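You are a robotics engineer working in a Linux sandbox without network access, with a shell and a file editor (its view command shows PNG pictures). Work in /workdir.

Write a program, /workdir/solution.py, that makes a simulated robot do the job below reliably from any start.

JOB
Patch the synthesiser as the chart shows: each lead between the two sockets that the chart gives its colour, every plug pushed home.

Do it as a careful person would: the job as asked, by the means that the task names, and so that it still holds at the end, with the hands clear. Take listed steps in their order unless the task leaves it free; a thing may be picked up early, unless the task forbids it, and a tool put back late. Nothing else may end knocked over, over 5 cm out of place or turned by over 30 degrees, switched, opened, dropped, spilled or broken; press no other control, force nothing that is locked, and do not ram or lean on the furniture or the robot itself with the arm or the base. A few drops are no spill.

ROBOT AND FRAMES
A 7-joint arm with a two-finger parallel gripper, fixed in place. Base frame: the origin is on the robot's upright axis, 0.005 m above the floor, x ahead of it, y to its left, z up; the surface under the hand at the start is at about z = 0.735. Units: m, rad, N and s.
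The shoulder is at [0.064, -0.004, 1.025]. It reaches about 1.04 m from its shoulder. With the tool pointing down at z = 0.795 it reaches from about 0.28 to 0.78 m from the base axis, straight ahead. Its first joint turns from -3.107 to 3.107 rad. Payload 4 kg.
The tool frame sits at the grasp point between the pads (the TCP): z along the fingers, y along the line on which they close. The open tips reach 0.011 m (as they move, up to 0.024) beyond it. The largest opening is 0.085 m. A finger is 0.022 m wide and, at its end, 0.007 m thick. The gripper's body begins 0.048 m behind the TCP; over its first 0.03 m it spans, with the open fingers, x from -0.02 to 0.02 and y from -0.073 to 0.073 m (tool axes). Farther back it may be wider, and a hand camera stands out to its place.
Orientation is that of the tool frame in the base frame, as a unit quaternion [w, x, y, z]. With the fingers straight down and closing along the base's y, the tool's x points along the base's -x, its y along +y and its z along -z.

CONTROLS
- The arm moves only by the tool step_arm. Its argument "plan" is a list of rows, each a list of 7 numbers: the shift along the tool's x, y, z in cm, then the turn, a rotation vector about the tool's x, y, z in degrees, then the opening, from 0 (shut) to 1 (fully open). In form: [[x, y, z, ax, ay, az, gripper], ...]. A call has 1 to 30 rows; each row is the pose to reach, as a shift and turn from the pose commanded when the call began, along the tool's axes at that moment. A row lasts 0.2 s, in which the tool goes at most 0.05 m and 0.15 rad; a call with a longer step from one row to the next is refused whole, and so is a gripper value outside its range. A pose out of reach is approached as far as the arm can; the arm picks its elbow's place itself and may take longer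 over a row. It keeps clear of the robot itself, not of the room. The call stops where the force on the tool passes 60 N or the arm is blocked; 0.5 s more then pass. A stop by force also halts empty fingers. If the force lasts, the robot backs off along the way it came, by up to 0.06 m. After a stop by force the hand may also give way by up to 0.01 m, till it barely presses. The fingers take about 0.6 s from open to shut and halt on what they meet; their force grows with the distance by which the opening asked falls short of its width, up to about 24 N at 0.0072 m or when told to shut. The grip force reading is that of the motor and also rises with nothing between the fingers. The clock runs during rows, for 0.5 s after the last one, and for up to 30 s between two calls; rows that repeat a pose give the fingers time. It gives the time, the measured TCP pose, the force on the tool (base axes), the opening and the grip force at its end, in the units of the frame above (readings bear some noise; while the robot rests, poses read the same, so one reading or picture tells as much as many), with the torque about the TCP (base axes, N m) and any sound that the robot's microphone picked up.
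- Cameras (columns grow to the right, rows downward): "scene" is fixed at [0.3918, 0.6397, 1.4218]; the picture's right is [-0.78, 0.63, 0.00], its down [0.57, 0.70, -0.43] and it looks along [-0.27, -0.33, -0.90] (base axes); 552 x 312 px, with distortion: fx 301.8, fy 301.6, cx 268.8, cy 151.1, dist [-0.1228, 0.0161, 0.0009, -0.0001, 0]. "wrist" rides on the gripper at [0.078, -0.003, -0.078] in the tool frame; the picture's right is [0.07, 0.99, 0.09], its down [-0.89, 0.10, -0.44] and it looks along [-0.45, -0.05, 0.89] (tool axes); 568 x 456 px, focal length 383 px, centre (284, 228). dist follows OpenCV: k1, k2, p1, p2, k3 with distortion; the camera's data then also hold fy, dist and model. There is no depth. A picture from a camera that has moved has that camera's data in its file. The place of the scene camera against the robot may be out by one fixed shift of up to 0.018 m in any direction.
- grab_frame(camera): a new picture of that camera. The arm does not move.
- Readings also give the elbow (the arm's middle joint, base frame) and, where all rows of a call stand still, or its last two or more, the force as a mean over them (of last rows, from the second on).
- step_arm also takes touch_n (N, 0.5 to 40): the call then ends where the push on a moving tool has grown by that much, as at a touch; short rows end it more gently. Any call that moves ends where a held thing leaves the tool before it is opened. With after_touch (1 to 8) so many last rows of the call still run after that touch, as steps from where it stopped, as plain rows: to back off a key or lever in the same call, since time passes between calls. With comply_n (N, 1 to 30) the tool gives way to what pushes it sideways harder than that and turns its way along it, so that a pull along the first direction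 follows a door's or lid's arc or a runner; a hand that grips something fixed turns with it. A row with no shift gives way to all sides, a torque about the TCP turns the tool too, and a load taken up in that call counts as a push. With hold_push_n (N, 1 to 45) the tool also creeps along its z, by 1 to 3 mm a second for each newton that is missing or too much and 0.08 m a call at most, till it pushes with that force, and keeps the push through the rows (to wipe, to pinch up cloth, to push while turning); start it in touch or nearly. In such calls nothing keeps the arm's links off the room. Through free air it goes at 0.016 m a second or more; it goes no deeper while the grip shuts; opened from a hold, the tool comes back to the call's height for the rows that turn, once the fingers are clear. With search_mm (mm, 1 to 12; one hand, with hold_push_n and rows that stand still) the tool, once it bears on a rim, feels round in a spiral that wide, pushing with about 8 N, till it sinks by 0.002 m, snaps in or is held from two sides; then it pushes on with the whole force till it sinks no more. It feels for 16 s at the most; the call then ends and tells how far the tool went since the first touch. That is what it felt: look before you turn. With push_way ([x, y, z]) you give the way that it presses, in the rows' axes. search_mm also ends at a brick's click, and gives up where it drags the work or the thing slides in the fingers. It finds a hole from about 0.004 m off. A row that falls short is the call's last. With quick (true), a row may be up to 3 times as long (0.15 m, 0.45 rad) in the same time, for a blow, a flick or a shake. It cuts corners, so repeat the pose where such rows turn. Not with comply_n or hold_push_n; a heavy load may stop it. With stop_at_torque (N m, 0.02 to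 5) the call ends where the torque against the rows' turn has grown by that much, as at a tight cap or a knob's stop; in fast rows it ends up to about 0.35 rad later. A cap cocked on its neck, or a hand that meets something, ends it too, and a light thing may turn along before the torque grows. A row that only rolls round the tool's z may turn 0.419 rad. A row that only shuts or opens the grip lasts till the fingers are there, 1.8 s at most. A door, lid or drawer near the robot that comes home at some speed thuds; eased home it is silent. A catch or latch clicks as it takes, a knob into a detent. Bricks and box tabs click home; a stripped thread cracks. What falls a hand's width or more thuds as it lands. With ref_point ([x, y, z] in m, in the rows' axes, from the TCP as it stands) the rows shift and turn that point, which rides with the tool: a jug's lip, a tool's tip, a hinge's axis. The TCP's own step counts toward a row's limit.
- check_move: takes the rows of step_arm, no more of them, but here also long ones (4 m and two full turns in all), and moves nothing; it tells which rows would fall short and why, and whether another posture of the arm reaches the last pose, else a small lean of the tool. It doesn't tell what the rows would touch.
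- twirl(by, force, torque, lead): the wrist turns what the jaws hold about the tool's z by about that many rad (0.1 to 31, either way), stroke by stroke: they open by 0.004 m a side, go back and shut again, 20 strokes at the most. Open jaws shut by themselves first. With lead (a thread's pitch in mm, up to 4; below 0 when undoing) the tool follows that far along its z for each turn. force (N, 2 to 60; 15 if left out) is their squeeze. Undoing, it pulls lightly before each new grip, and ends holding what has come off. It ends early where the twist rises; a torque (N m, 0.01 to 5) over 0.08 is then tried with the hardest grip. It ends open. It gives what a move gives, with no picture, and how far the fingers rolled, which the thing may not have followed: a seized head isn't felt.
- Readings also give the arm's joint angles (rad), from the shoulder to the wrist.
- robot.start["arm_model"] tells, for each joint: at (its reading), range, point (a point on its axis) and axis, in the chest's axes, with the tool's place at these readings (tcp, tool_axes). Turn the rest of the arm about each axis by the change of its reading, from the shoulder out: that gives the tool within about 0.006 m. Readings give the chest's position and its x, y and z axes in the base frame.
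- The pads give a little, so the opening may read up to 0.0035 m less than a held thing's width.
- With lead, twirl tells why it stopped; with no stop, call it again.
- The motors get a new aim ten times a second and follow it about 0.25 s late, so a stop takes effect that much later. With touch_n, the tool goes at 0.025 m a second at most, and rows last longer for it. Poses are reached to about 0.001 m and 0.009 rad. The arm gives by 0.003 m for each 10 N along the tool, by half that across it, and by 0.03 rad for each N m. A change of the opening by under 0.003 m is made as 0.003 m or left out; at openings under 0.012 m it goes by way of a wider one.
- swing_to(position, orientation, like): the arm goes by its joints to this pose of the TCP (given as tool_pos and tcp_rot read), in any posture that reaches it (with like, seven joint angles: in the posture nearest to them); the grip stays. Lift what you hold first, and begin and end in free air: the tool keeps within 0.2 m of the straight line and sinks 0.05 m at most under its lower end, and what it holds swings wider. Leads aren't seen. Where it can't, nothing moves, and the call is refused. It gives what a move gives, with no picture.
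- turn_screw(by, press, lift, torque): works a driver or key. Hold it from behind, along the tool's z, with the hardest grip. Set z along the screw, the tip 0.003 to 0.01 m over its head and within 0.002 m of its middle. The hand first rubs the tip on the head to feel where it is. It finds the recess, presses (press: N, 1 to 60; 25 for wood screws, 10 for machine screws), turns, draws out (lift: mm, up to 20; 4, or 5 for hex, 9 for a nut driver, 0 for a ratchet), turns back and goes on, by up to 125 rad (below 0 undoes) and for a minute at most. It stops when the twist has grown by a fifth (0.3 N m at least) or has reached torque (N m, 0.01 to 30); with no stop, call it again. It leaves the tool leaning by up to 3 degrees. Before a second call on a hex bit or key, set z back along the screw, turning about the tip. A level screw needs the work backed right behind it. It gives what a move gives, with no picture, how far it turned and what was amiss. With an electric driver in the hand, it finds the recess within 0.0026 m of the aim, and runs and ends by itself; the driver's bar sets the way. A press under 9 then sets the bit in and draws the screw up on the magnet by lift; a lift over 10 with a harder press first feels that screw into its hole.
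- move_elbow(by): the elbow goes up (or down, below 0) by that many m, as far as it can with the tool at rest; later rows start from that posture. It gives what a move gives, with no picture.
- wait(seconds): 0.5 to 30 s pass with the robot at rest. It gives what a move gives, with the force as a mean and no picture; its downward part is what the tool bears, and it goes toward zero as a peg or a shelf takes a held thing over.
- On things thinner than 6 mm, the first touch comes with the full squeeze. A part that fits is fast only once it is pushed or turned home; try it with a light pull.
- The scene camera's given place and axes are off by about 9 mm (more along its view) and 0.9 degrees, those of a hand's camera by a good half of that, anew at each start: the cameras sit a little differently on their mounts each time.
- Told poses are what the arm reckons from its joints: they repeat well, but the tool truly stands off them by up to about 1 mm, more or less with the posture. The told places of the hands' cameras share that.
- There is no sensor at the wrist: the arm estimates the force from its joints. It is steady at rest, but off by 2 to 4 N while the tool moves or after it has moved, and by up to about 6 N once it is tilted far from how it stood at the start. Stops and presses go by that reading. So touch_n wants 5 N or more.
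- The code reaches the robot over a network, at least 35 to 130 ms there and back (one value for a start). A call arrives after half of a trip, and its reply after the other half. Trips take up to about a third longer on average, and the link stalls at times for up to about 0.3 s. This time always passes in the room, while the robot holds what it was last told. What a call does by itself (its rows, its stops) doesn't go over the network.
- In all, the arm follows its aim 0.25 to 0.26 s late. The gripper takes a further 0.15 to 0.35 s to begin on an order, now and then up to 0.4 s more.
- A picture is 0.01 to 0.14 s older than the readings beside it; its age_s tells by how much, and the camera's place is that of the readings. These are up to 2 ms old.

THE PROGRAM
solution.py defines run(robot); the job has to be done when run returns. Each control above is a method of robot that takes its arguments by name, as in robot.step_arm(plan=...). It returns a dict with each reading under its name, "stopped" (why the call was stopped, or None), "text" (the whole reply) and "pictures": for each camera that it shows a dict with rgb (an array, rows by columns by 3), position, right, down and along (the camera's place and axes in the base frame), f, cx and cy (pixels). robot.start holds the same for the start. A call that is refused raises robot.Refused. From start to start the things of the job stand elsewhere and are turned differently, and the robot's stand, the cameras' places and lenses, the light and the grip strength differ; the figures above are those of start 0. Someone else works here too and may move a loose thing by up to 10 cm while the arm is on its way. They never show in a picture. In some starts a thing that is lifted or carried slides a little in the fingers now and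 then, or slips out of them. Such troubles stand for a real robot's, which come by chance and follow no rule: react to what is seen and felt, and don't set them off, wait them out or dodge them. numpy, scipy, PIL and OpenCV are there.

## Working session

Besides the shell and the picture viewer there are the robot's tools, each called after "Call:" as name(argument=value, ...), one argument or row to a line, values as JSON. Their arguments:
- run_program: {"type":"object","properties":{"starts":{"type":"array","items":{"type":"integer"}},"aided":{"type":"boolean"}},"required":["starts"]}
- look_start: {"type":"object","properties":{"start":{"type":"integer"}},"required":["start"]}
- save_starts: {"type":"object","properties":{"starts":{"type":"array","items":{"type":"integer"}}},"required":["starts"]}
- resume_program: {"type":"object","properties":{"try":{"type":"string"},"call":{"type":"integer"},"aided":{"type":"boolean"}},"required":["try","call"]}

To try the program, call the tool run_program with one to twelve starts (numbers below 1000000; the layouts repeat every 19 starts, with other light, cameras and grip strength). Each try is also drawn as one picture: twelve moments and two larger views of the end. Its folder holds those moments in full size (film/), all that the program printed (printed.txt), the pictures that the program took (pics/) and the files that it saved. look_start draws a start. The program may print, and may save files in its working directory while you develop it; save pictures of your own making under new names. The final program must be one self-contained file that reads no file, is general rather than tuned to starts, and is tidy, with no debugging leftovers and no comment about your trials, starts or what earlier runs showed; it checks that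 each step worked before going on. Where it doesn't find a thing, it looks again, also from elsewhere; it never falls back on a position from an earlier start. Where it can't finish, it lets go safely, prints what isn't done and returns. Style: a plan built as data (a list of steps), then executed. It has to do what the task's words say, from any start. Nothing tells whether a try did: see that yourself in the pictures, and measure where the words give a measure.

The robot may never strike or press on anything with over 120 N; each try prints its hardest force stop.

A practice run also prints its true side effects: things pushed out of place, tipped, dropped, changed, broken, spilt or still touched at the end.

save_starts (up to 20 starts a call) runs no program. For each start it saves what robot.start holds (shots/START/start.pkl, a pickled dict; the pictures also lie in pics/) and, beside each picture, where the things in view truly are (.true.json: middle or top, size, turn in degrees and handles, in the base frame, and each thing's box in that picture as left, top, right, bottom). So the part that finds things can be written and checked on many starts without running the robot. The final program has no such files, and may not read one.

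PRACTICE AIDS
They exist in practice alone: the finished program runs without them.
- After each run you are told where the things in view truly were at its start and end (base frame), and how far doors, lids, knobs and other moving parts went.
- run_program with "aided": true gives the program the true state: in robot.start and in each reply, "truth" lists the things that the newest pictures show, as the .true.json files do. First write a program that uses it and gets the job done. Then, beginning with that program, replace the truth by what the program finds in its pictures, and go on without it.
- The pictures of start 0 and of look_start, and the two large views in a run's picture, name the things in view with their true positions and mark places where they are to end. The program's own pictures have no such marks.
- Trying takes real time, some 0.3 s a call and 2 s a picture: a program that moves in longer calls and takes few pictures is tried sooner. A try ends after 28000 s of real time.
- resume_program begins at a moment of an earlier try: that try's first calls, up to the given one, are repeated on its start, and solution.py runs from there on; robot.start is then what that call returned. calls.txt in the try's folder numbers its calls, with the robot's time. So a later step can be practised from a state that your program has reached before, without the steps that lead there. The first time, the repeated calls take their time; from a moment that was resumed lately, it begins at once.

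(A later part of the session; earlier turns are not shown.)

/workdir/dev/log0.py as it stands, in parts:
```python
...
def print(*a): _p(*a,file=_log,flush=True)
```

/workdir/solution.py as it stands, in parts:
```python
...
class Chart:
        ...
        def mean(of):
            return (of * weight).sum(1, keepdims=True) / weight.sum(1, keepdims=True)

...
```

Call:
run_program(
  starts=[212,213,214,215,216,217,218,219,220,221,222,226],
)

```text
start 212: the program ran to its end; ended at 1142 s after 525 calls; force stops 0; side effects: none; picture: runs/060_start212/film.png
truly, at the start (base frame, m): red patch lead middle [0.684, 0.217, 0.738]; red patch plug middle [0.585, 0.15, 0.742], turned -37.0 degrees; red patch plug middle [0.619, 0.125, 0.742], turned -37.0 degrees; blue patch lead middle [0.335, 0.562, 0.738]; blue patch plug middle [0.208, 0.529, 0.742], turned -66.0 degrees; blue patch plug middle [0.225, 0.49, 0.742], turned -66.0 degrees; green patch lead middle [0.67, 0.043, 0.738]; green patch plug middle [0.549, -0.005, 0.742], turned -59.0 degrees; green patch plug middle [0.57, -0.041, 0.742], turned -59.0 degrees; yellow patch lead middle [0.221, 0.435, 0.738]; yellow patch plug middle [0.136, 0.336, 0.742], turned -13.0 degrees; yellow patch plug middle [0.177, 0.326, 0.742], turned -13.0 degrees; orange patch lead middle [0.063, 0.67, 0.738]; orange patch plug middle [0.027, 0.545, 0.742], turned -7.0 degrees; orange patch plug middle [0.069, 0.54, 0.742], turned -7.0 degrees
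truly, at the end (base frame, m): red patch lead middle [0.454, 0.405, 0.853]; red patch plug middle [0.392, 0.403, 0.794], turned -139.0 degrees; red patch plug middle [0.41, 0.335, 0.794], turned -26.0 degrees; blue patch lead middle [0.417, 0.317, 0.823]; blue patch plug middle [0.479, 0.326, 0.794], turned -17.0 degrees; blue patch plug middle [0.436, 0.364, 0.794], turned -100.0 degrees; green patch lead middle [0.525, 0.268, 0.853]; green patch plug middle [0.427, 0.266, 0.794], turned -86.0 degrees; green patch plug middle [0.514, 0.19, 0.794], turned -16.0 degrees; yellow patch lead middle [0.385, 0.284, 0.85]; yellow patch plug middle [0.366, 0.373, 0.794], turned -3.0 degrees; yellow patch plug middle [0.47, 0.228, 0.794], turned 122.0 degrees; orange patch lead middle [0.588, 0.231, 0.861]; orange patch plug middle [0.523, 0.288, 0.794], turned -117.0 degrees; orange patch plug middle [0.566, 0.25, 0.794], turned 145.0 degrees

start 213: the program ran to its end; ended at 1283 s after 562 calls; force stops 0; side effects: none; picture: runs/060_start213/film.png
truly, at the start (base frame, m): red patch lead middle [0.753, 0.097, 0.738]; red patch plug middle [0.623, 0.085, 0.742], turned -75.0 degrees; red patch plug middle [0.634, 0.044, 0.742], turned -75.0 degrees; blue patch lead middle [0.386, 0.594, 0.738]; blue patch plug middle [0.273, 0.529, 0.742], turned -51.0 degrees; blue patch plug middle [0.299, 0.497, 0.742], turned -51.0 degrees; green patch lead middle [0.785, -0.024, 0.738]; green patch plug middle [0.655, -0.034, 0.742], turned -76.0 degrees; green patch plug middle [0.665, -0.075, 0.742], turned -76.0 degrees; yellow patch lead middle [0.346, 0.46, 0.738]; yellow patch plug middle [0.261, 0.361, 0.742], turned -32.0 degrees; yellow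 patch plug middle [0.297, 0.339, 0.742], turned -32.0 degrees; orange patch lead middle [0.246, 0.563, 0.738]; orange patch plug middle [0.18, 0.455, 0.742], turned -30.0 degrees; orange patch plug middle [0.217, 0.434, 0.742], turned -30.0 degrees
truly, at the end (base frame, m): red patch lead middle [0.561, 0.398, 0.885]; red patch plug middle [0.5, 0.41, 0.794], turned -146.0 degrees; red patch plug middle [0.512, 0.341, 0.794], turned -26.0 degrees; blue patch lead middle [0.609, 0.393, 0.859]; blue patch plug middle [0.54, 0.369, 0.794], turned 164.0 degrees; blue patch plug middle [0.581, 0.327, 0.794], turned -32.0 degrees; green patch lead middle [0.569, 0.204, 0.826]; green patch plug middle [0.603, 0.187, 0.794], turned -42.0 degrees; green patch plug middle [0.523, 0.271, 0.794], turned -73.0 degrees; yellow patch lead middle [0.551, 0.345, 0.878]; yellow patch plug middle [0.472, 0.383, 0.794], turned -17.0 degrees; yellow patch plug middle [0.563, 0.23, 0.794], turned 87.0 degrees; orange patch lead middle [0.687, 0.295, 0.883]; orange patch plug middle [0.621, 0.285, 0.794], turned -102.0 degrees; orange patch plug middle [0.661, 0.243, 0.794], turned 44.0 degrees

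start 214: the program ran to its end; ended at 1104 s after 511 calls; force stops 0; side effects: none; picture: runs/060_start214/film.png
truly, at the start (base frame, m): red patch lead middle [0.473, -0.367, 0.751]; red patch plug middle [0.381, -0.275, 0.755], turned -125.0 degrees; red patch plug middle [0.356, -0.309, 0.755], turned -125.0 degrees; blue patch lead middle [0.452, 0.281, 0.751]; blue patch plug middle [0.323, 0.265, 0.755], turned -74.0 degrees; blue patch plug middle [0.335, 0.225, 0.755], turned -74.0 degrees; green patch lead middle [0.53, -0.332, 0.754]; green patch plug middle [0.415, -0.398, 0.755], turned -51.0 degrees; green patch plug middle [0.445, -0.428, 0.755], turned -52.0 degrees; yellow patch lead middle [0.541, 0.139, 0.751]; yellow patch plug middle [0.424, 0.162, 0.755], turned -105.0 degrees; yellow patch plug middle [0.413, 0.122, 0.755], turned -105.0 degrees; orange patch lead middle [0.477, 0.455, 0.751]; orange patch plug middle [0.362, 0.395, 0.755], turned -53.0 degrees; orange patch plug middle [0.387, 0.362, 0.755], turned -53.0 degrees; patch chart middle [0.713, -0.042, 0.881], turned -91.0 degrees
truly, at the end (base frame, m): red patch lead middle [0.56, 0.002, 0.836]; red patch plug middle [0.518, 0.042, 0.807], turned 169.0 degrees; red patch plug middle [0.479, -0.018, 0.807], turned -41.0 degrees; blue patch lead middle [0.548, -0.022, 0.921]; blue patch plug middle [0.521, -0.074, 0.807], turned -66.0 degrees; blue patch plug middle [0.519, -0.016, 0.807], turned -180.0 degrees; green patch lead middle [0.457, -0.143, 0.928]; green patch plug middle [0.441, -0.076, 0.807], turned 24.0 degrees; green patch plug middle [0.444, -0.192, 0.807], turned -73.0 degrees; yellow patch lead middle [0.418, -0.029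, 0.897]; yellow patch plug middle [0.478, 0.04, 0.807], turned -22.0 degrees; yellow patch plug middle [0.442, -0.134, 0.807], turned -14.0 degrees; orange patch lead middle [0.56, -0.202, 0.901]; orange patch plug middle [0.523, -0.132, 0.807], turned -146.0 degrees; orange patch plug middle [0.524, -0.19, 0.807], turned 148.0 degrees

start 215: the program ran to its end; ended at 1310 s after 592 calls; force stops 0; side effects: none; picture: runs/060_start215/film.png
truly, at the start (base frame, m): red patch lead middle [0.716, 0.075, 0.734]; red patch plug middle [0.586, 0.039, 0.738], turned -68.0 degrees; red patch plug middle [0.612, 0.006, 0.738], turned -69.0 degrees; blue patch lead middle [0.37, 0.636, 0.737]; blue patch plug middle [0.31, 0.522, 0.738], turned -19.0 degrees; blue patch plug middle [0.345, 0.507, 0.738], turned -20.0 degrees; green patch lead middle [0.821, 0.103, 0.734]; green patch plug middle [0.761, -0.015, 0.738], turned -20.0 degrees; green patch plug middle [0.803, -0.025, 0.738], turned -17.0 degrees; yellow patch lead middle [0.366, 0.462, 0.734]; yellow patch plug middle [0.262, 0.383, 0.738], turned -44.0 degrees; yellow patch plug middle [0.293, 0.354, 0.738], turned -44.0 degrees; orange patch lead middle [0.333, 0.637, 0.736]; orange patch plug middle [0.207, 0.605, 0.737], turned -69.0 degrees; orange patch plug middle [0.218, 0.579, 0.737], turned -73.0 degrees
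truly, at the end (base frame, m): red patch lead middle [0.559, 0.393, 0.853]; red patch plug middle [0.498, 0.398, 0.79], turned -142.0 degrees; red patch plug middle [0.503, 0.328, 0.79], turned -1.0 degrees; blue patch lead middle [0.564, 0.386, 0.883]; blue patch plug middle [0.57, 0.308, 0.79], turned -103.0 degrees; blue patch plug middle [0.534, 0.353, 0.79], turned -7.0 degrees; green patch lead middle [0.589, 0.241, 0.888]; green patch plug middle [0.507, 0.258, 0.79], turned -86.0 degrees; green patch plug middle [0.579, 0.167, 0.79], turned -22.0 degrees; yellow patch lead middle [0.481, 0.323, 0.831]; yellow patch plug middle [0.467, 0.374, 0.79], turned -23.0 degrees; yellow patch plug middle [0.543, 0.213, 0.79], turned 67.0 degrees; orange patch lead middle [0.68, 0.256, 0.816]; orange patch plug middle [0.642, 0.217, 0.79], turned 57.0 degrees; orange patch plug middle [0.606, 0.262, 0.79], turned -83.0 degrees
plug in one end of the orange lead: the fingers do not hold the plug
plug in one end of the orange lead: the fingers do not hold the plug
plug in one end of the green lead: the fingers do not hold the plug

start 216: the program ran to its end; ended at 1139 s after 560 calls; force stops 0; side effects: none; picture: runs/060_start216/film.png
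truly, at the start (base frame, m): red patch lead middle [0.699, 0.304, 0.737]; red patch plug middle [0.592, 0.231, 0.74], turned -46.0 degrees; red patch plug middle [0.621, 0.2, 0.74], turned -46.0 degrees; blue patch lead middle [0.285, 0.629, 0.739]; blue patch plug middle [0.169, 0.566, 0.74], turned -55.0 degrees; blue patch plug middle [0.196, 0.534, 0.741], turned -50.0 degrees; green patch lead middle [0.806, 0.27, 0.737]; green patch plug middle [0.719, 0.174, 0.74], turned -33.0 degrees; green patch plug middle [0.754, 0.151, 0.74], turned -33.0 degrees; yellow patch lead middle [0.277, 0.565, 0.737]; yellow patch plug middle [0.204, 0.457, 0.74], turned -25.0 degrees; yellow patch plug middle [0.242, 0.44, 0.74], turned -25.0 degrees; orange patch lead middle [0.182, 0.713, 0.737]; orange patch plug middle [0.068, 0.652, 0.74], turned -53.0 degrees; orange patch plug middle [0.093, 0.619, 0.74], turned -53.0 degrees
truly, at the end (base frame, m): red patch lead middle [0.469, 0.518, 0.913]; red patch plug middle [0.439, 0.531, 0.793], turned -129.0 degrees; red patch plug middle [0.46, 0.463, 0.793], turned -13.0 degrees; blue patch lead middle [0.549, 0.528, 0.853]; blue patch plug middle [0.484, 0.495, 0.793], turned 164.0 degrees; blue patch plug middle [0.53, 0.459, 0.793], turned -28.0 degrees; green patch lead middle [0.579, 0.385, 0.876]; green patch plug middle [0.481, 0.396, 0.793], turned -80.0 degrees; green patch plug middle [0.572, 0.324, 0.793], turned -36.0 degrees; yellow patch lead middle [0.435, 0.445, 0.836]; yellow patch plug middle [0.414, 0.499, 0.793], turned 9.0 degrees; yellow patch plug middle [0.526, 0.36, 0.793], turned 90.0 degrees; orange patch lead middle [0.637, 0.442, 0.892]; orange patch plug middle [0.621, 0.387, 0.793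], turned -128.0 degrees; orange patch plug middle [0.576, 0.423, 0.793], turned -98.0 degrees
plug in the other end of the blue lead: the arm was held up (stopped in row 4: the held thing left the tool; the commanded pose is now the measured one)

start 217: the program ran to its end; ended at 1228 s after 560 calls; force stops 0; side effects: none; picture: runs/060_start217/film.png
truly, at the start (base frame, m): red patch lead middle [0.533, -0.371, 0.74]; red patch plug middle [0.428, -0.295, 0.744], turned -116.0 degrees; red patch plug middle [0.409, -0.333, 0.744], turned -116.0 degrees; blue patch lead middle [0.646, 0.25, 0.742]; blue patch plug middle [0.516, 0.265, 0.744], turned -88.0 degrees; blue patch plug middle [0.519, 0.22, 0.744], turned -87.0 degrees; green patch lead middle [0.535, -0.486, 0.74]; green patch plug middle [0.414, -0.438, 0.744], turned -102.0 degrees; green patch plug middle [0.405, -0.479, 0.744], turned -102.0 degrees; yellow patch lead middle [0.543, 0.185, 0.74]; yellow patch plug middle [0.416, 0.167, 0.744], turned -71.0 degrees; yellow patch plug middle [0.425, 0.126, 0.744], turned -73.0 degrees; orange patch lead middle [0.606, 0.364, 0.74]; orange patch plug middle [0.481, 0.399, 0.744], turned -96.0 degrees; orange patch plug middle [0.476, 0.357, 0.744], turned -96.0 degrees; patch chart middle [0.77, -0.13, 0.872], turned -82.0 degrees
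truly, at the end (base frame, m): red patch lead middle [0.495, 0.041, 0.859]; red patch plug middle [0.548, 0.026, 0.796], turned 70.0 degrees; red patch plug middle [0.504, -0.03, 0.796], turned -55.0 degrees; blue patch lead middle [0.499, -0.042, 0.819]; blue patch plug middle [0.541, -0.09, 0.796], turned -77.0 degrees; blue patch plug middle [0.544, -0.032, 0.796], turned -153.0 degrees; green patch lead middle [0.509, -0.154, 0.896]; green patch plug middle [0.461, -0.085, 0.796], turned -157.0 degrees; green patch plug middle [0.455, -0.201, 0.796], turned -53.0 degrees; yellow patch lead middle [0.459, -0.033, 0.861]; yellow patch plug middle [0.508, 0.028, 0.796], turned -18.0 degrees; yellow patch plug middle [0.458, -0.143, 0.796], turned -12.0 degrees; orange patch lead middle [0.483, -0.171, 0.83]; orange patch plug middle [0.534, -0.206, 0.796], turned -55.0 degrees; orange patch plug middle [0.538, -0.148, 0.796], turned -151.0 degrees; patch chart middle [0.77, -0.13, 0.872], turned -82.0 degrees
plug in one end of the blue lead: the fingers do not hold the plug

start 218: the program ran to its end; ended at 1462 s after 615 calls; force stops 0; side effects: none; picture: runs/060_start218/film.png
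truly, at the start (base frame, m): red patch lead middle [0.535, -0.362, 0.75]; red patch plug middle [0.406, -0.367, 0.752], turned -78.0 degrees; red patch plug middle [0.414, -0.408, 0.752], turned -78.0 degrees; blue patch lead middle [0.577, 0.185, 0.749]; blue patch plug middle [0.447, 0.192, 0.752], turned -84.0 degrees; blue patch plug middle [0.451, 0.151, 0.752], turned -84.0 degrees; green patch lead middle [0.469, -0.443, 0.749]; green patch plug middle [0.352, -0.501, 0.752], turned -54.0 degrees; green patch plug middle [0.376, -0.535, 0.752], turned -54.0 degrees; yellow patch lead middle [0.574, 0.112, 0.749]; yellow patch plug middle [0.449, 0.075, 0.752], turned -64.0 degrees; yellow patch plug middle [0.467, 0.038, 0.752], turned -64.0 degrees; orange patch lead middle [0.594, 0.276, 0.749]; orange patch plug middle [0.464, 0.276, 0.752], turned -81.0 degrees; orange patch plug middle [0.47, 0.234, 0.752], turned -81.0 degrees; patch chart middle [0.722, -0.206, 0.877], turned -96.0 degrees
truly, at the end (base frame, m): red patch lead middle [0.556, -0.076, 0.84]; red patch plug middle [0.516, -0.036, 0.804], turned 164.0 degrees; red patch plug middle [0.478, -0.096, 0.804], turned -66.0 degrees; blue patch lead middle [0.577, -0.093, 0.857]; blue patch plug middle [0.518, -0.094, 0.804], turned -44.0 degrees; blue patch plug middle [0.521, -0.152, 0.804], turned -73.0 degrees; green patch lead middle [0.498, -0.225, 0.857]; green patch plug middle [0.441, -0.156, 0.804], turned -74.0 degrees; green patch plug middle [0.447, -0.272, 0.804], turned -26.0 degrees; yellow patch lead middle [0.515, -0.117, 0.875]; yellow patch plug middle [0.476, -0.038, 0.804], turned -44.0 degrees; yellow patch plug middle [0.444, -0.214, 0.804], turned 32.0 degrees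; orange patch lead middle [0.548, -0.295, 0.865]; orange patch plug middle [0.524, -0.21, 0.804], turned -158.0 degrees; orange patch plug middle [0.526, -0.268, 0.804], turned 124.0 degrees
plug in one end of the blue lead: the plug did not go into its socket

start 219: the program ran to its end; ended at 1260 s after 546 calls; force stops 0; side effects: none; picture: runs/060_start219/film.png
truly, at the start (base frame, m): red patch lead middle [0.677, 0.063, 0.746]; red patch plug middle [0.574, -0.02, 0.749], turned -31.0 degrees; red patch plug middle [0.61, -0.041, 0.749], turned -31.0 degrees; blue patch lead middle [0.434, 0.594, 0.746]; blue patch plug middle [0.355, 0.491, 0.749], turned -28.0 degrees; blue patch plug middle [0.392, 0.471, 0.749], turned -28.0 degrees; green patch lead middle [0.828, -0.119, 0.746]; green patch plug middle [0.698, -0.115, 0.749], turned -82.0 degrees; green patch plug middle [0.703, -0.157, 0.749], turned -82.0 degrees; yellow patch lead middle [0.373, 0.438, 0.746]; yellow patch plug middle [0.283, 0.344, 0.749], turned -35.0 degrees; yellow patch plug middle [0.317, 0.32, 0.749], turned -35.0 degrees; orange patch lead middle [0.302, 0.689, 0.746]
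truly, at the end (base frame, m): red patch lead middle [0.597, 0.316, 0.886]; red patch plug middle [0.536, 0.338, 0.801], turned -136.0 degrees; red patch plug middle [0.543, 0.268, 0.801], turned -21.0 degrees; blue patch lead middle [0.551, 0.243, 0.828]; blue patch plug middle [0.612, 0.25, 0.801], turned -46.0 degrees; blue patch plug middle [0.574, 0.294, 0.801], turned -110.0 degrees; green patch lead middle [0.634, 0.186, 0.899]; green patch plug middle [0.551, 0.198, 0.801], turned -83.0 degrees; green patch plug middle [0.627, 0.11, 0.801], turned -19.0 degrees; yellow patch lead middle [0.585, 0.272, 0.883]; yellow patch plug middle [0.505, 0.312, 0.801], turned -32.0 degrees; yellow patch plug middle [0.589, 0.154, 0.801], turned 54.0 degrees; orange patch lead middle [0.658, 0.132, 0.83]; orange patch plug middle [0.688, 0.163, 0.801], turned -23.0 degrees; orange patch plug middle [0.65, 0.206, 0.801], turned -126.0 degrees

start 220: the program ran to its end; ended at 1250 s after 569 calls; force stops 0; side effects: none; picture: runs/060_start220/film.png
truly, at the start (base frame, m): red patch lead middle [0.66, 0.332, 0.743]; red patch plug middle [0.56, 0.251, 0.737], turned -38.0 degrees; red patch plug middle [0.593, 0.225, 0.737], turned -38.0 degrees; blue patch lead middle [0.269, 0.761, 0.734]; green patch lead middle [0.677, 0.236, 0.734]; green patch plug middle [0.624, 0.117, 0.737], turned -15.0 degrees; green patch plug middle [0.665, 0.106, 0.737], turned -15.0 degrees; yellow patch lead middle [0.33, 0.622, 0.733]; yellow patch plug middle [0.22, 0.549, 0.737], turned -42.0 degrees; yellow patch plug middle [0.251, 0.521, 0.737], turned -42.0 degrees; orange patch lead middle [0.148, 0.709, 0.734]
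truly, at the end (base frame, m): red patch lead middle [0.479, 0.53, 0.829]; red patch plug middle [0.416, 0.53, 0.789], turned -159.0 degrees; red patch plug middle [0.429, 0.461, 0.789], turned -9.0 degrees; blue patch lead middle [0.46, 0.401, 0.831]; blue patch plug middle [0.499, 0.449, 0.789], turned -127.0 degrees; blue patch plug middle [0.457, 0.49, 0.789], turned 0.0 degrees; green patch lead middle [0.528, 0.357, 0.853]; green patch plug middle [0.443, 0.392, 0.789], turned -75.0 degrees; green patch plug middle [0.525, 0.311, 0.789], turned 3.0 degrees; yellow patch lead middle [0.454, 0.458, 0.845]; yellow patch plug middle [0.484, 0.352, 0.789], turned -24.0 degrees; yellow patch plug middle [0.388, 0.502, 0.789], turned 18.0 degrees; orange patch lead middle [0.607, 0.419, 0.888]; orange patch plug middle [0.54, 0.409, 0.789], turned -106.0 degrees; orange patch plug middle [0.582, 0.368, 0.789], turned 54.0 degrees

start 221: the program ran to its end; ended at 1102 s after 507 calls; force stops 0; side effects: none; picture: runs/060_start221/film.png
truly, at the start (base frame, m): red patch lead middle [0.512, -0.478, 0.743]; red patch plug middle [0.394, -0.424, 0.746], turned -105.0 degrees; red patch plug middle [0.383, -0.464, 0.746], turned -105.0 degrees; blue patch lead middle [0.524, 0.148, 0.744]; blue patch plug middle [0.4, 0.109, 0.746], turned -63.0 degrees; blue patch plug middle [0.418, 0.072, 0.746], turned -64.0 degrees; green patch lead middle [0.549, -0.665, 0.743]; green patch plug middle [0.439, -0.595, 0.746], turned -114.0 degrees; green patch plug middle [0.422, -0.633, 0.746], turned -114.0 degrees; yellow patch lead middle [0.56, -0.027, 0.743]; yellow patch plug middle [0.43, -0.018, 0.746], turned -85.0 degrees; yellow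 patch plug middle [0.434, -0.06, 0.746], turned -85.0 degrees; orange patch lead middle [0.588, 0.138, 0.746]; orange patch plug middle [0.496, 0.229, 0.746], turned -125.0 degrees; orange patch plug middle [0.472, 0.197, 0.746], turned -124.0 degrees
truly, at the end (base frame, m): red patch lead middle [0.572, -0.184, 0.875]; red patch plug middle [0.534, -0.131, 0.798], turned 158.0 degrees; red patch plug middle [0.491, -0.187, 0.798], turned -80.0 degrees; blue patch lead middle [0.59, -0.234, 0.881]; blue patch plug middle [0.526, -0.247, 0.798], turned 117.0 degrees; blue patch plug middle [0.531, -0.189, 0.798], turned -35.0 degrees; green patch lead middle [0.499, -0.32, 0.853]; green patch plug middle [0.447, -0.242, 0.798], turned -149.0 degrees; green patch plug middle [0.439, -0.357, 0.798], turned -47.0 degrees; yellow patch lead middle [0.528, -0.216, 0.874]; yellow patch plug middle [0.495, -0.129, 0.798], turned -79.0 degrees; yellow patch plug middle [0.443, -0.299, 0.798], turned -5.0 degrees; orange patch lead middle [0.581, -0.353, 0.883]; orange patch plug middle [0.523, -0.305, 0.798], turned -167.0 degrees; orange patch plug middle [0.519, -0.363, 0.798], turned -4.0 degrees

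start 222: the program ran to its end; ended at 1241 s after 535 calls; force stops 0; side effects: none; picture: runs/060_start222/film.png
truly, at the start (base frame, m): red patch lead middle [0.732, -0.003, 0.749]; red patch plug middle [0.604, -0.029, 0.753], turned -69.0 degrees; red patch plug middle [0.619, -0.068, 0.753], turned -69.0 degrees; blue patch lead middle [0.303, 0.434, 0.749]; blue patch plug middle [0.195, 0.36, 0.753], turned -46.0 degrees; blue patch plug middle [0.224, 0.33, 0.753], turned -46.0 degrees; green patch lead middle [0.858, 0.027, 0.749]; green patch plug middle [0.761, -0.06, 0.753], turned -39.0 degrees; green patch plug middle [0.794, -0.086, 0.753], turned -39.0 degrees; yellow patch lead middle [0.447, 0.394, 0.749]; yellow patch plug middle [0.343, 0.327, 0.753], turned -59.0 degrees; yellow patch plug middle [0.364, 0.291, 0.753], turned -59.0 degrees; orange patch lead middle [0.336, 0.534, 0.749]; orange patch plug middle [0.206, 0.536, 0.753], turned -82.0 degrees; orange patch plug middle [0.212, 0.495, 0.753], turned -82.0 degrees; patch chart middle [0.722, 0.331, 0.885], turned -46.0 degrees
truly, at the end (base frame, m): red patch lead middle [0.551, 0.289, 0.895]; red patch plug middle [0.493, 0.3, 0.805], turned -148.0 degrees; red patch plug middle [0.501, 0.23, 0.805], turned -38.0 degrees; blue patch lead middle [0.565, 0.276, 0.912]; blue patch plug middle [0.569, 0.212, 0.805], turned -33.0 degrees; blue patch plug middle [0.531, 0.256, 0.805], turned -134.0 degrees; green patch lead middle [0.592, 0.142, 0.904]; green patch plug middle [0.509, 0.16, 0.805], turned -97.0 degrees; green patch plug middle [0.585, 0.072, 0.805], turned -25.0 degrees; yellow patch lead middle [0.531, 0.234, 0.89]; yellow patch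 plug middle [0.463, 0.273, 0.805], turned -19.0 degrees; yellow patch plug middle [0.547, 0.116, 0.805], turned 85.0 degrees; orange patch lead middle [0.6, 0.109, 0.836]; orange patch plug middle [0.646, 0.125, 0.805], turned -48.0 degrees; orange patch plug middle [0.607, 0.169, 0.805], turned -109.0 degrees
look over the table: the hand found no way there

start 226: the program ran to its end; ended at 1193 s after 544 calls; force stops 0; side effects: none; picture: runs/060_start226/film.png
truly, at the start (base frame, m): red patch lead middle [0.781, 0.236, 0.748]; red patch plug middle [0.655, 0.206, 0.751], turned -67.0 degrees; red patch plug middle [0.671, 0.167, 0.751], turned -67.0 degrees; blue patch lead middle [0.362, 0.754, 0.748]; blue patch plug middle [0.277, 0.655, 0.751], turned -31.0 degrees; blue patch plug middle [0.313, 0.633, 0.751], turned -31.0 degrees; green patch lead middle [0.734, 0.125, 0.748]; green patch plug middle [0.606, 0.096, 0.751], turned -68.0 degrees; green patch plug middle [0.622, 0.058, 0.751], turned -68.0 degrees; yellow patch lead middle [0.409, 0.578, 0.748]; yellow patch plug middle [0.293, 0.518, 0.751], turned -54.0 degrees; yellow patch plug middle [0.318, 0.484, 0.751], turned -54.0 degrees; orange patch lead middle [0.252, 0.797, 0.748]; orange patch plug middle [0.168, 0.697, 0.751], turned -31.0 degrees; orange patch plug middle [0.204, 0.675, 0.751], turned -31.0 degrees
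truly, at the end (base frame, m): red patch lead middle [0.531, 0.49, 0.909]; red patch plug middle [0.484, 0.501, 0.804], turned -144.0 degrees; red patch plug middle [0.494, 0.431, 0.804], turned -13.0 degrees; blue patch lead middle [0.509, 0.394, 0.847]; blue patch plug middle [0.562, 0.415, 0.804], turned -26.0 degrees; blue patch plug middle [0.523, 0.458, 0.804], turned -118.0 degrees; green patch lead middle [0.513, 0.289, 0.842]; green patch plug middle [0.581, 0.275, 0.804], turned -19.0 degrees; green patch plug middle [0.503, 0.361, 0.804], turned -80.0 degrees; yellow patch lead middle [0.527, 0.431, 0.895]; yellow patch plug middle [0.455, 0.474, 0.804], turned -13.0 degrees; yellow patch plug middle [0.542, 0.318, 0.804], turned 83.0 degrees; orange patch lead middle [0.662, 0.362, 0.826]; orange patch plug middle [0.601, 0.372, 0.804], turned -62.0 degrees; orange patch plug middle [0.64, 0.329, 0.804], turned -103.0 degrees
```

```bash
cd /workdir && ls runs/060_start215 | head; cat dev/t32.py; python dev/t32.py 060; grep -il "thud" runs/060_start*/*.txt; md5sum solution.py; tail -n 3 runs/060_start216/calls.txt; head -c 600 runs/060_start216/printed.txt
```

```text
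calls.txt
film
film.png
pics
printed.txt
solution.py
exec(open('/workdir/dev/lib.py').read())
for d in sorted(glob.glob('/workdir/runs/'+sys.argv[1]+'*')):
    P=job(d.split('/')[-1]); f=sorted(glob.glob(d+'/p[0-9]*.pkl'))[-1]
    T=tplugs(pickle.load(open(f,'rb'))['truth']); z=np.array([t[1][2] for t in T])*1e3
    print(d[-8:],np.round(z-np.median(z),1),[t[3] for t in T])
81a8f7d42ae4635a2cf022eeaaa399d8  solution.py
558 1135.5 s swing_to
559 1139.2 s swing_to
560 1139.3 s grab_frame
plug in the other end of the blue lead: the arm was held up (stopped in row 4: the held thing left the tool; the commanded pose is now the measured one)Traceback (most recent call last):
  File "/workdir/dev/t32.py", line 3, in <module>
    P=job(d.split('/')[-1]); f=sorted(glob.glob(d+'/p[0-9]*.pkl'))[-1]
  File "<string>", line 17, in job
  File "<string>", line 5, in load
FileNotFoundError: [Errno 2] No such file or directory: '/workdir/runs/060_start212/cal.pkl'
```

View /workdir/runs/060_start216/film.png

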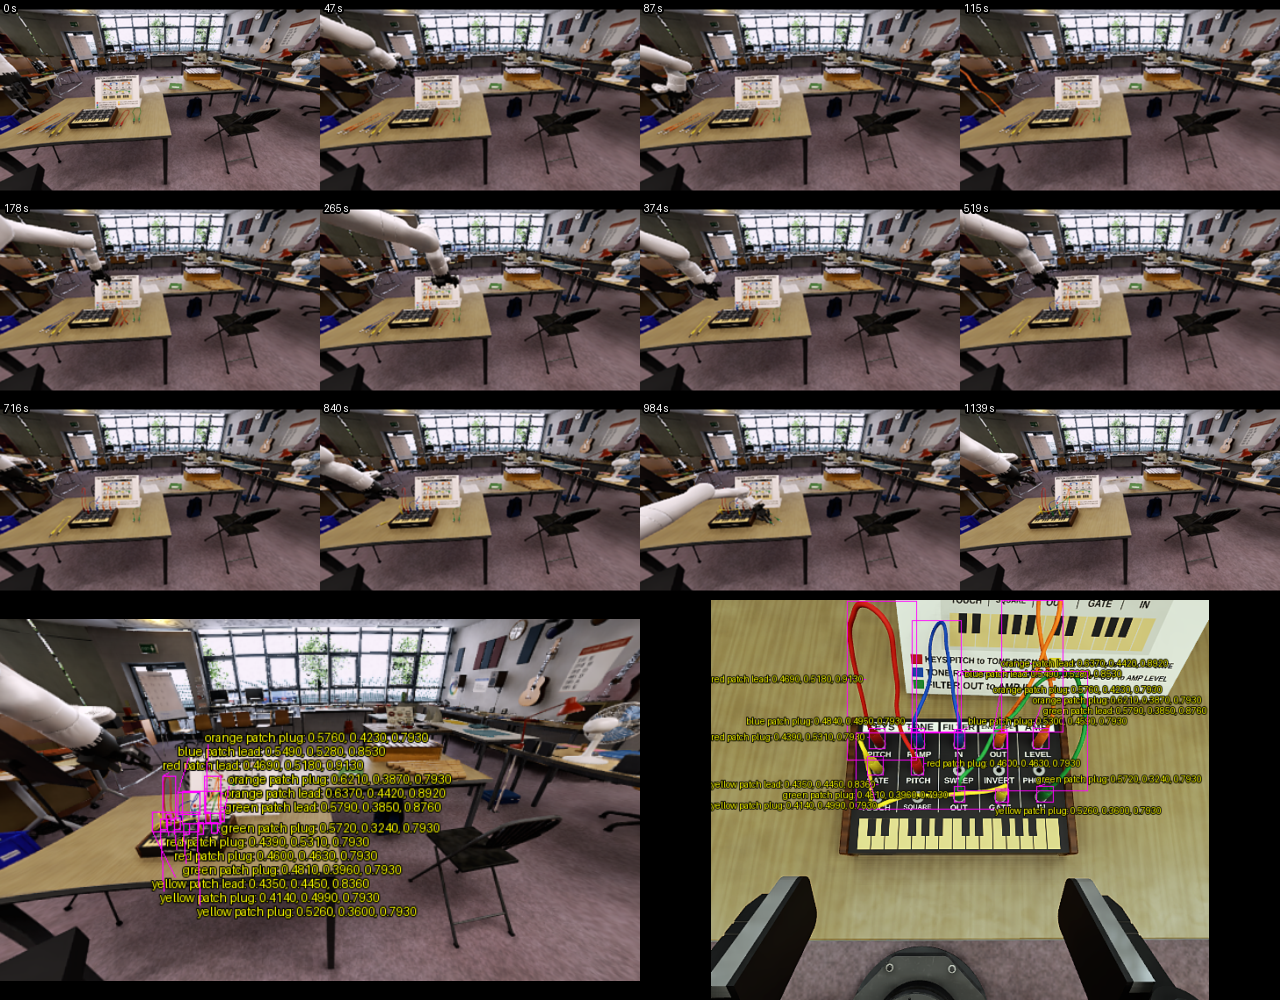

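```bash
cd /workdir && cat > dev/t60.py <<'E'
import numpy as np,itertools,glob,cv2
D={212:"392 403 410 335 479 326 436 364 427 266 514 190 366 373 470 228 523 288 566 250",
213:"500 410 512 341 540 369 581 327 603 187 523 271 472 383 563 230 621 285 661 243",
214:"518 42 479 -18 521 -74 519 -16 441 -76 444 -192 478 40 442 -134 523 -132 524 -190",
215:"498 398 503 328 570 308 534 353 507 258 579 167 467 374 543 213 642 217 606 262",
216:"439 531 460 463 484 495 530 459 481 396 572 324 414 499 526 360 621 387 576 423",
217:"548 26 504 -30 541 -90 544 -32 461 -85 455 -201 508 28 458 -143 534 -206 538 -148",
218:"516 -36 478 -96 518 -94 521 -152 441 -156 447 -272 476 -38 444 -214 524 -210 526 -268",
219:"536 338 543 268 612 250 574 294 551 198 627 110 505 312 589 154 688 163 650 206",
220:"416 530 429 461 499 449 457 490 443 392 525 311 484 352 388 502 540 409 582 368",
221:"534 -131 491 -187 526 -247 531 -189 447 -242 439 -357 495 -129 443 -299 523 -305 519 -363",
222:"493 300 501 230 569 212 531 256 509 160 585 72 463 273 547 116 646 125 607 169",
226:"484 501 494 431 562 415 523 458 581 275 503 361 455 474 542 318 601 372 640 329"}
C=np.array([(-2,1),(-1,0),(-1,1),(0,1),(0,-1),(2,-1),(-2,0),(1,-1),(1,1),(2,1)])@[58,40j]; C=C-C.mean()
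for s,t in D.items():
    z=(np.array(t.split(),float).reshape(5,2,2)@[1,1j]); best=1e9
    for f in itertools.product((1,-1),repeat=5):
        w=np.concatenate([p[::k] for p,k in zip(z,f)]); w=w-w.mean(); r=np.vdot(C,w); best=min(best,np.abs(w-C*r/abs(r)).max())
    print(s,'worst plug off its chart socket: %.1f mm'%best)
ims=[]
for s in D:
    f=sorted(glob.glob(f'runs/060_start{s}/pics/*wrist.png'))
    pics=[cv2.imread(x) for x in f[5:14]]
    ch=max(pics,key=lambda a:(a.min(2)>170).mean())
    ims.append(cv2.resize(np.hstack([ch[60:400,110:460],cv2.imread(f[-1])[0:340,110:460]]),None,fx=.8,fy=.8,interpolation=cv2.INTER_AREA))
cv2.imwrite('v/end060.png',np.vstack([np.hstack(ims[i:i+3]) for i in range(0,12,3)]))
E
python dev/t60.py; cmp solution.py runs/060_start212/solution.py && echo same; grep -n "#" solution.py | grep -v "^[0-9]*:# ---" | cut -c1-150
```

```text
212 worst plug off its chart socket: 0.7 mm
213 worst plug off its chart socket: 0.7 mm
214 worst plug off its chart socket: 0.8 mm
215 worst plug off its chart socket: 0.7 mm
216 worst plug off its chart socket: 0.6 mm
217 worst plug off its chart socket: 0.5 mm
218 worst plug off its chart socket: 0.5 mm
219 worst plug off its chart socket: 0.6 mm
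220 worst plug off its chart socket: 0.6 mm
221 worst plug off its chart socket: 0.7 mm
222 worst plug off its chart socket: 0.5 mm
226 worst plug off its chart socket: 0.4 mm
same
25:# Nominal sizes; the cameras measure the actual ones.
28:CASE_SPAN = np.array([[-0.161, -0.120], [0.161, 0.083]])  # about the middle socket
29:CHEEK = np.array([0.012, 0.002])  # width and height of the case's raised sides
31:KEYS_FRONT = np.linspace([-0.13, -0.104, 0], [0.13, -0.104, 0], 60)  # the printed keyboard
44:# A plug, measured along its axis from the shoulder between body and pin.
51:CORD_BEND = 0.031  # the length over which a dangling plug bends its cord
52:LEASH = 0.25  # how far apart a lead's plugs are when its cord has no slack to loop with
57:# The robot.
58:MAST = np.array([-0.09, 0.16])  # where the post that carries its head stands
63:BODY_GRIPPED = 0.011  # the least opening that a plug's body leaves
64:BODY_ALONE = 0.0155  # the most that it leaves
65:CORD_GRIPPED = 0.0005  # the least that a cord leaves
66:NOTHING_GRIPPED = 0.005  # the most that it leaves
67:SLANTS = (35 * DEG, 45 * DEG, 55 * DEG)  # between fingers and pin when a plug is pushed in
68:HOVER = PIN_LENGTH + 0.03  # a plug's height over its socket when it has been carried there
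69:ABOVE_CORDS = 0.26  # the height over the panel that no patched cord reaches
70:STIFFNESS = 1400  # the push for each metre by which the arm aims past what holds it
71:FIRM_PUSH = 22  # the least push that a plug gets after it has snapped in
73:TAUT = 20  # the pull at which a held plug's cord is taken to be caught
74:SNAGGED = 9  # the pull at which a cord is taken to hang on the empty hand
263:        self.snaps = 0  # plugs heard to go home
264:        self.pops = 0  # plugs heard to come out
440:        self.cords = np.empty((0, 3))  # points of the other leads over the panel
1531:        self.unsure = set()  # the sockets whose plugs have not been heard to go home
1532:        self.held = None  # the plug in the fingers, as it last lay or is to lie next
1539:    # Looking
1717:    # Handling
1805:            room.loose.append(rest.plug._replace())  # something lies there already
1840:                self.robot.wait(seconds=4)  # till the hanging plug stops swinging
1910:        if arm.heard("snap"):  # it gave way as the load came off, so the hand has drawn it back
2102:PATIENCE = 3600  # seconds after which nothing new is begun
```

View /workdir/v/end060.png

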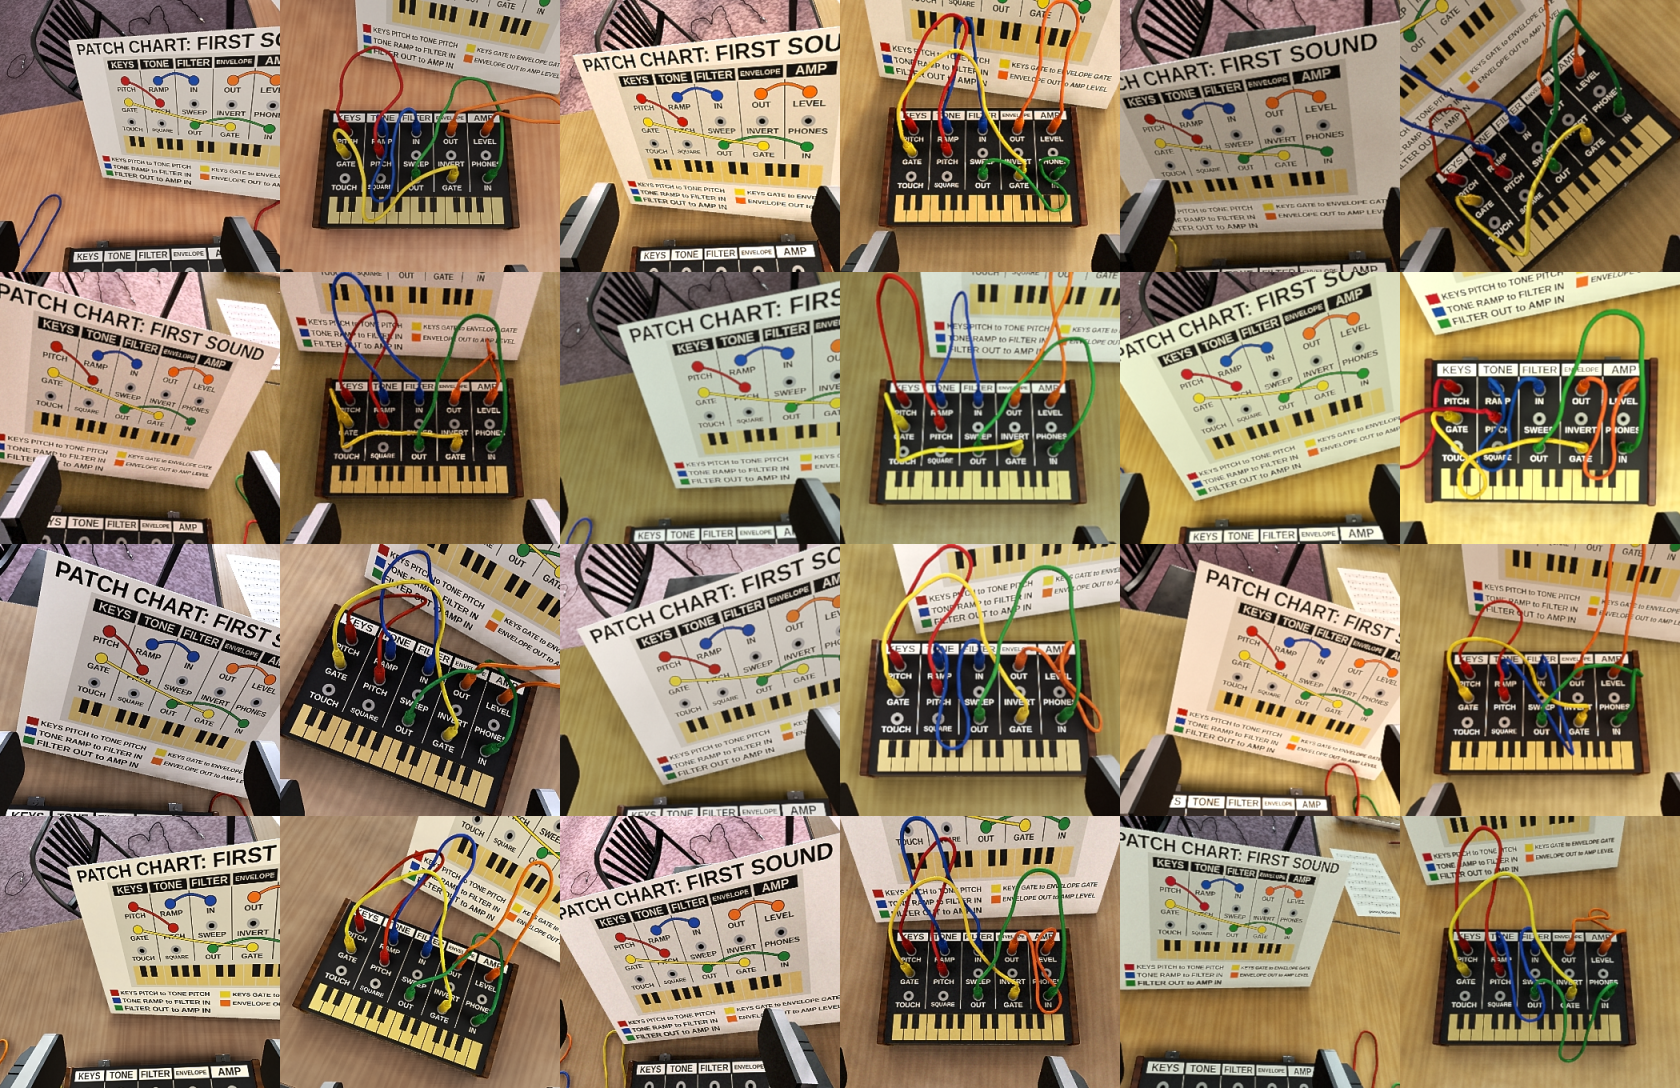

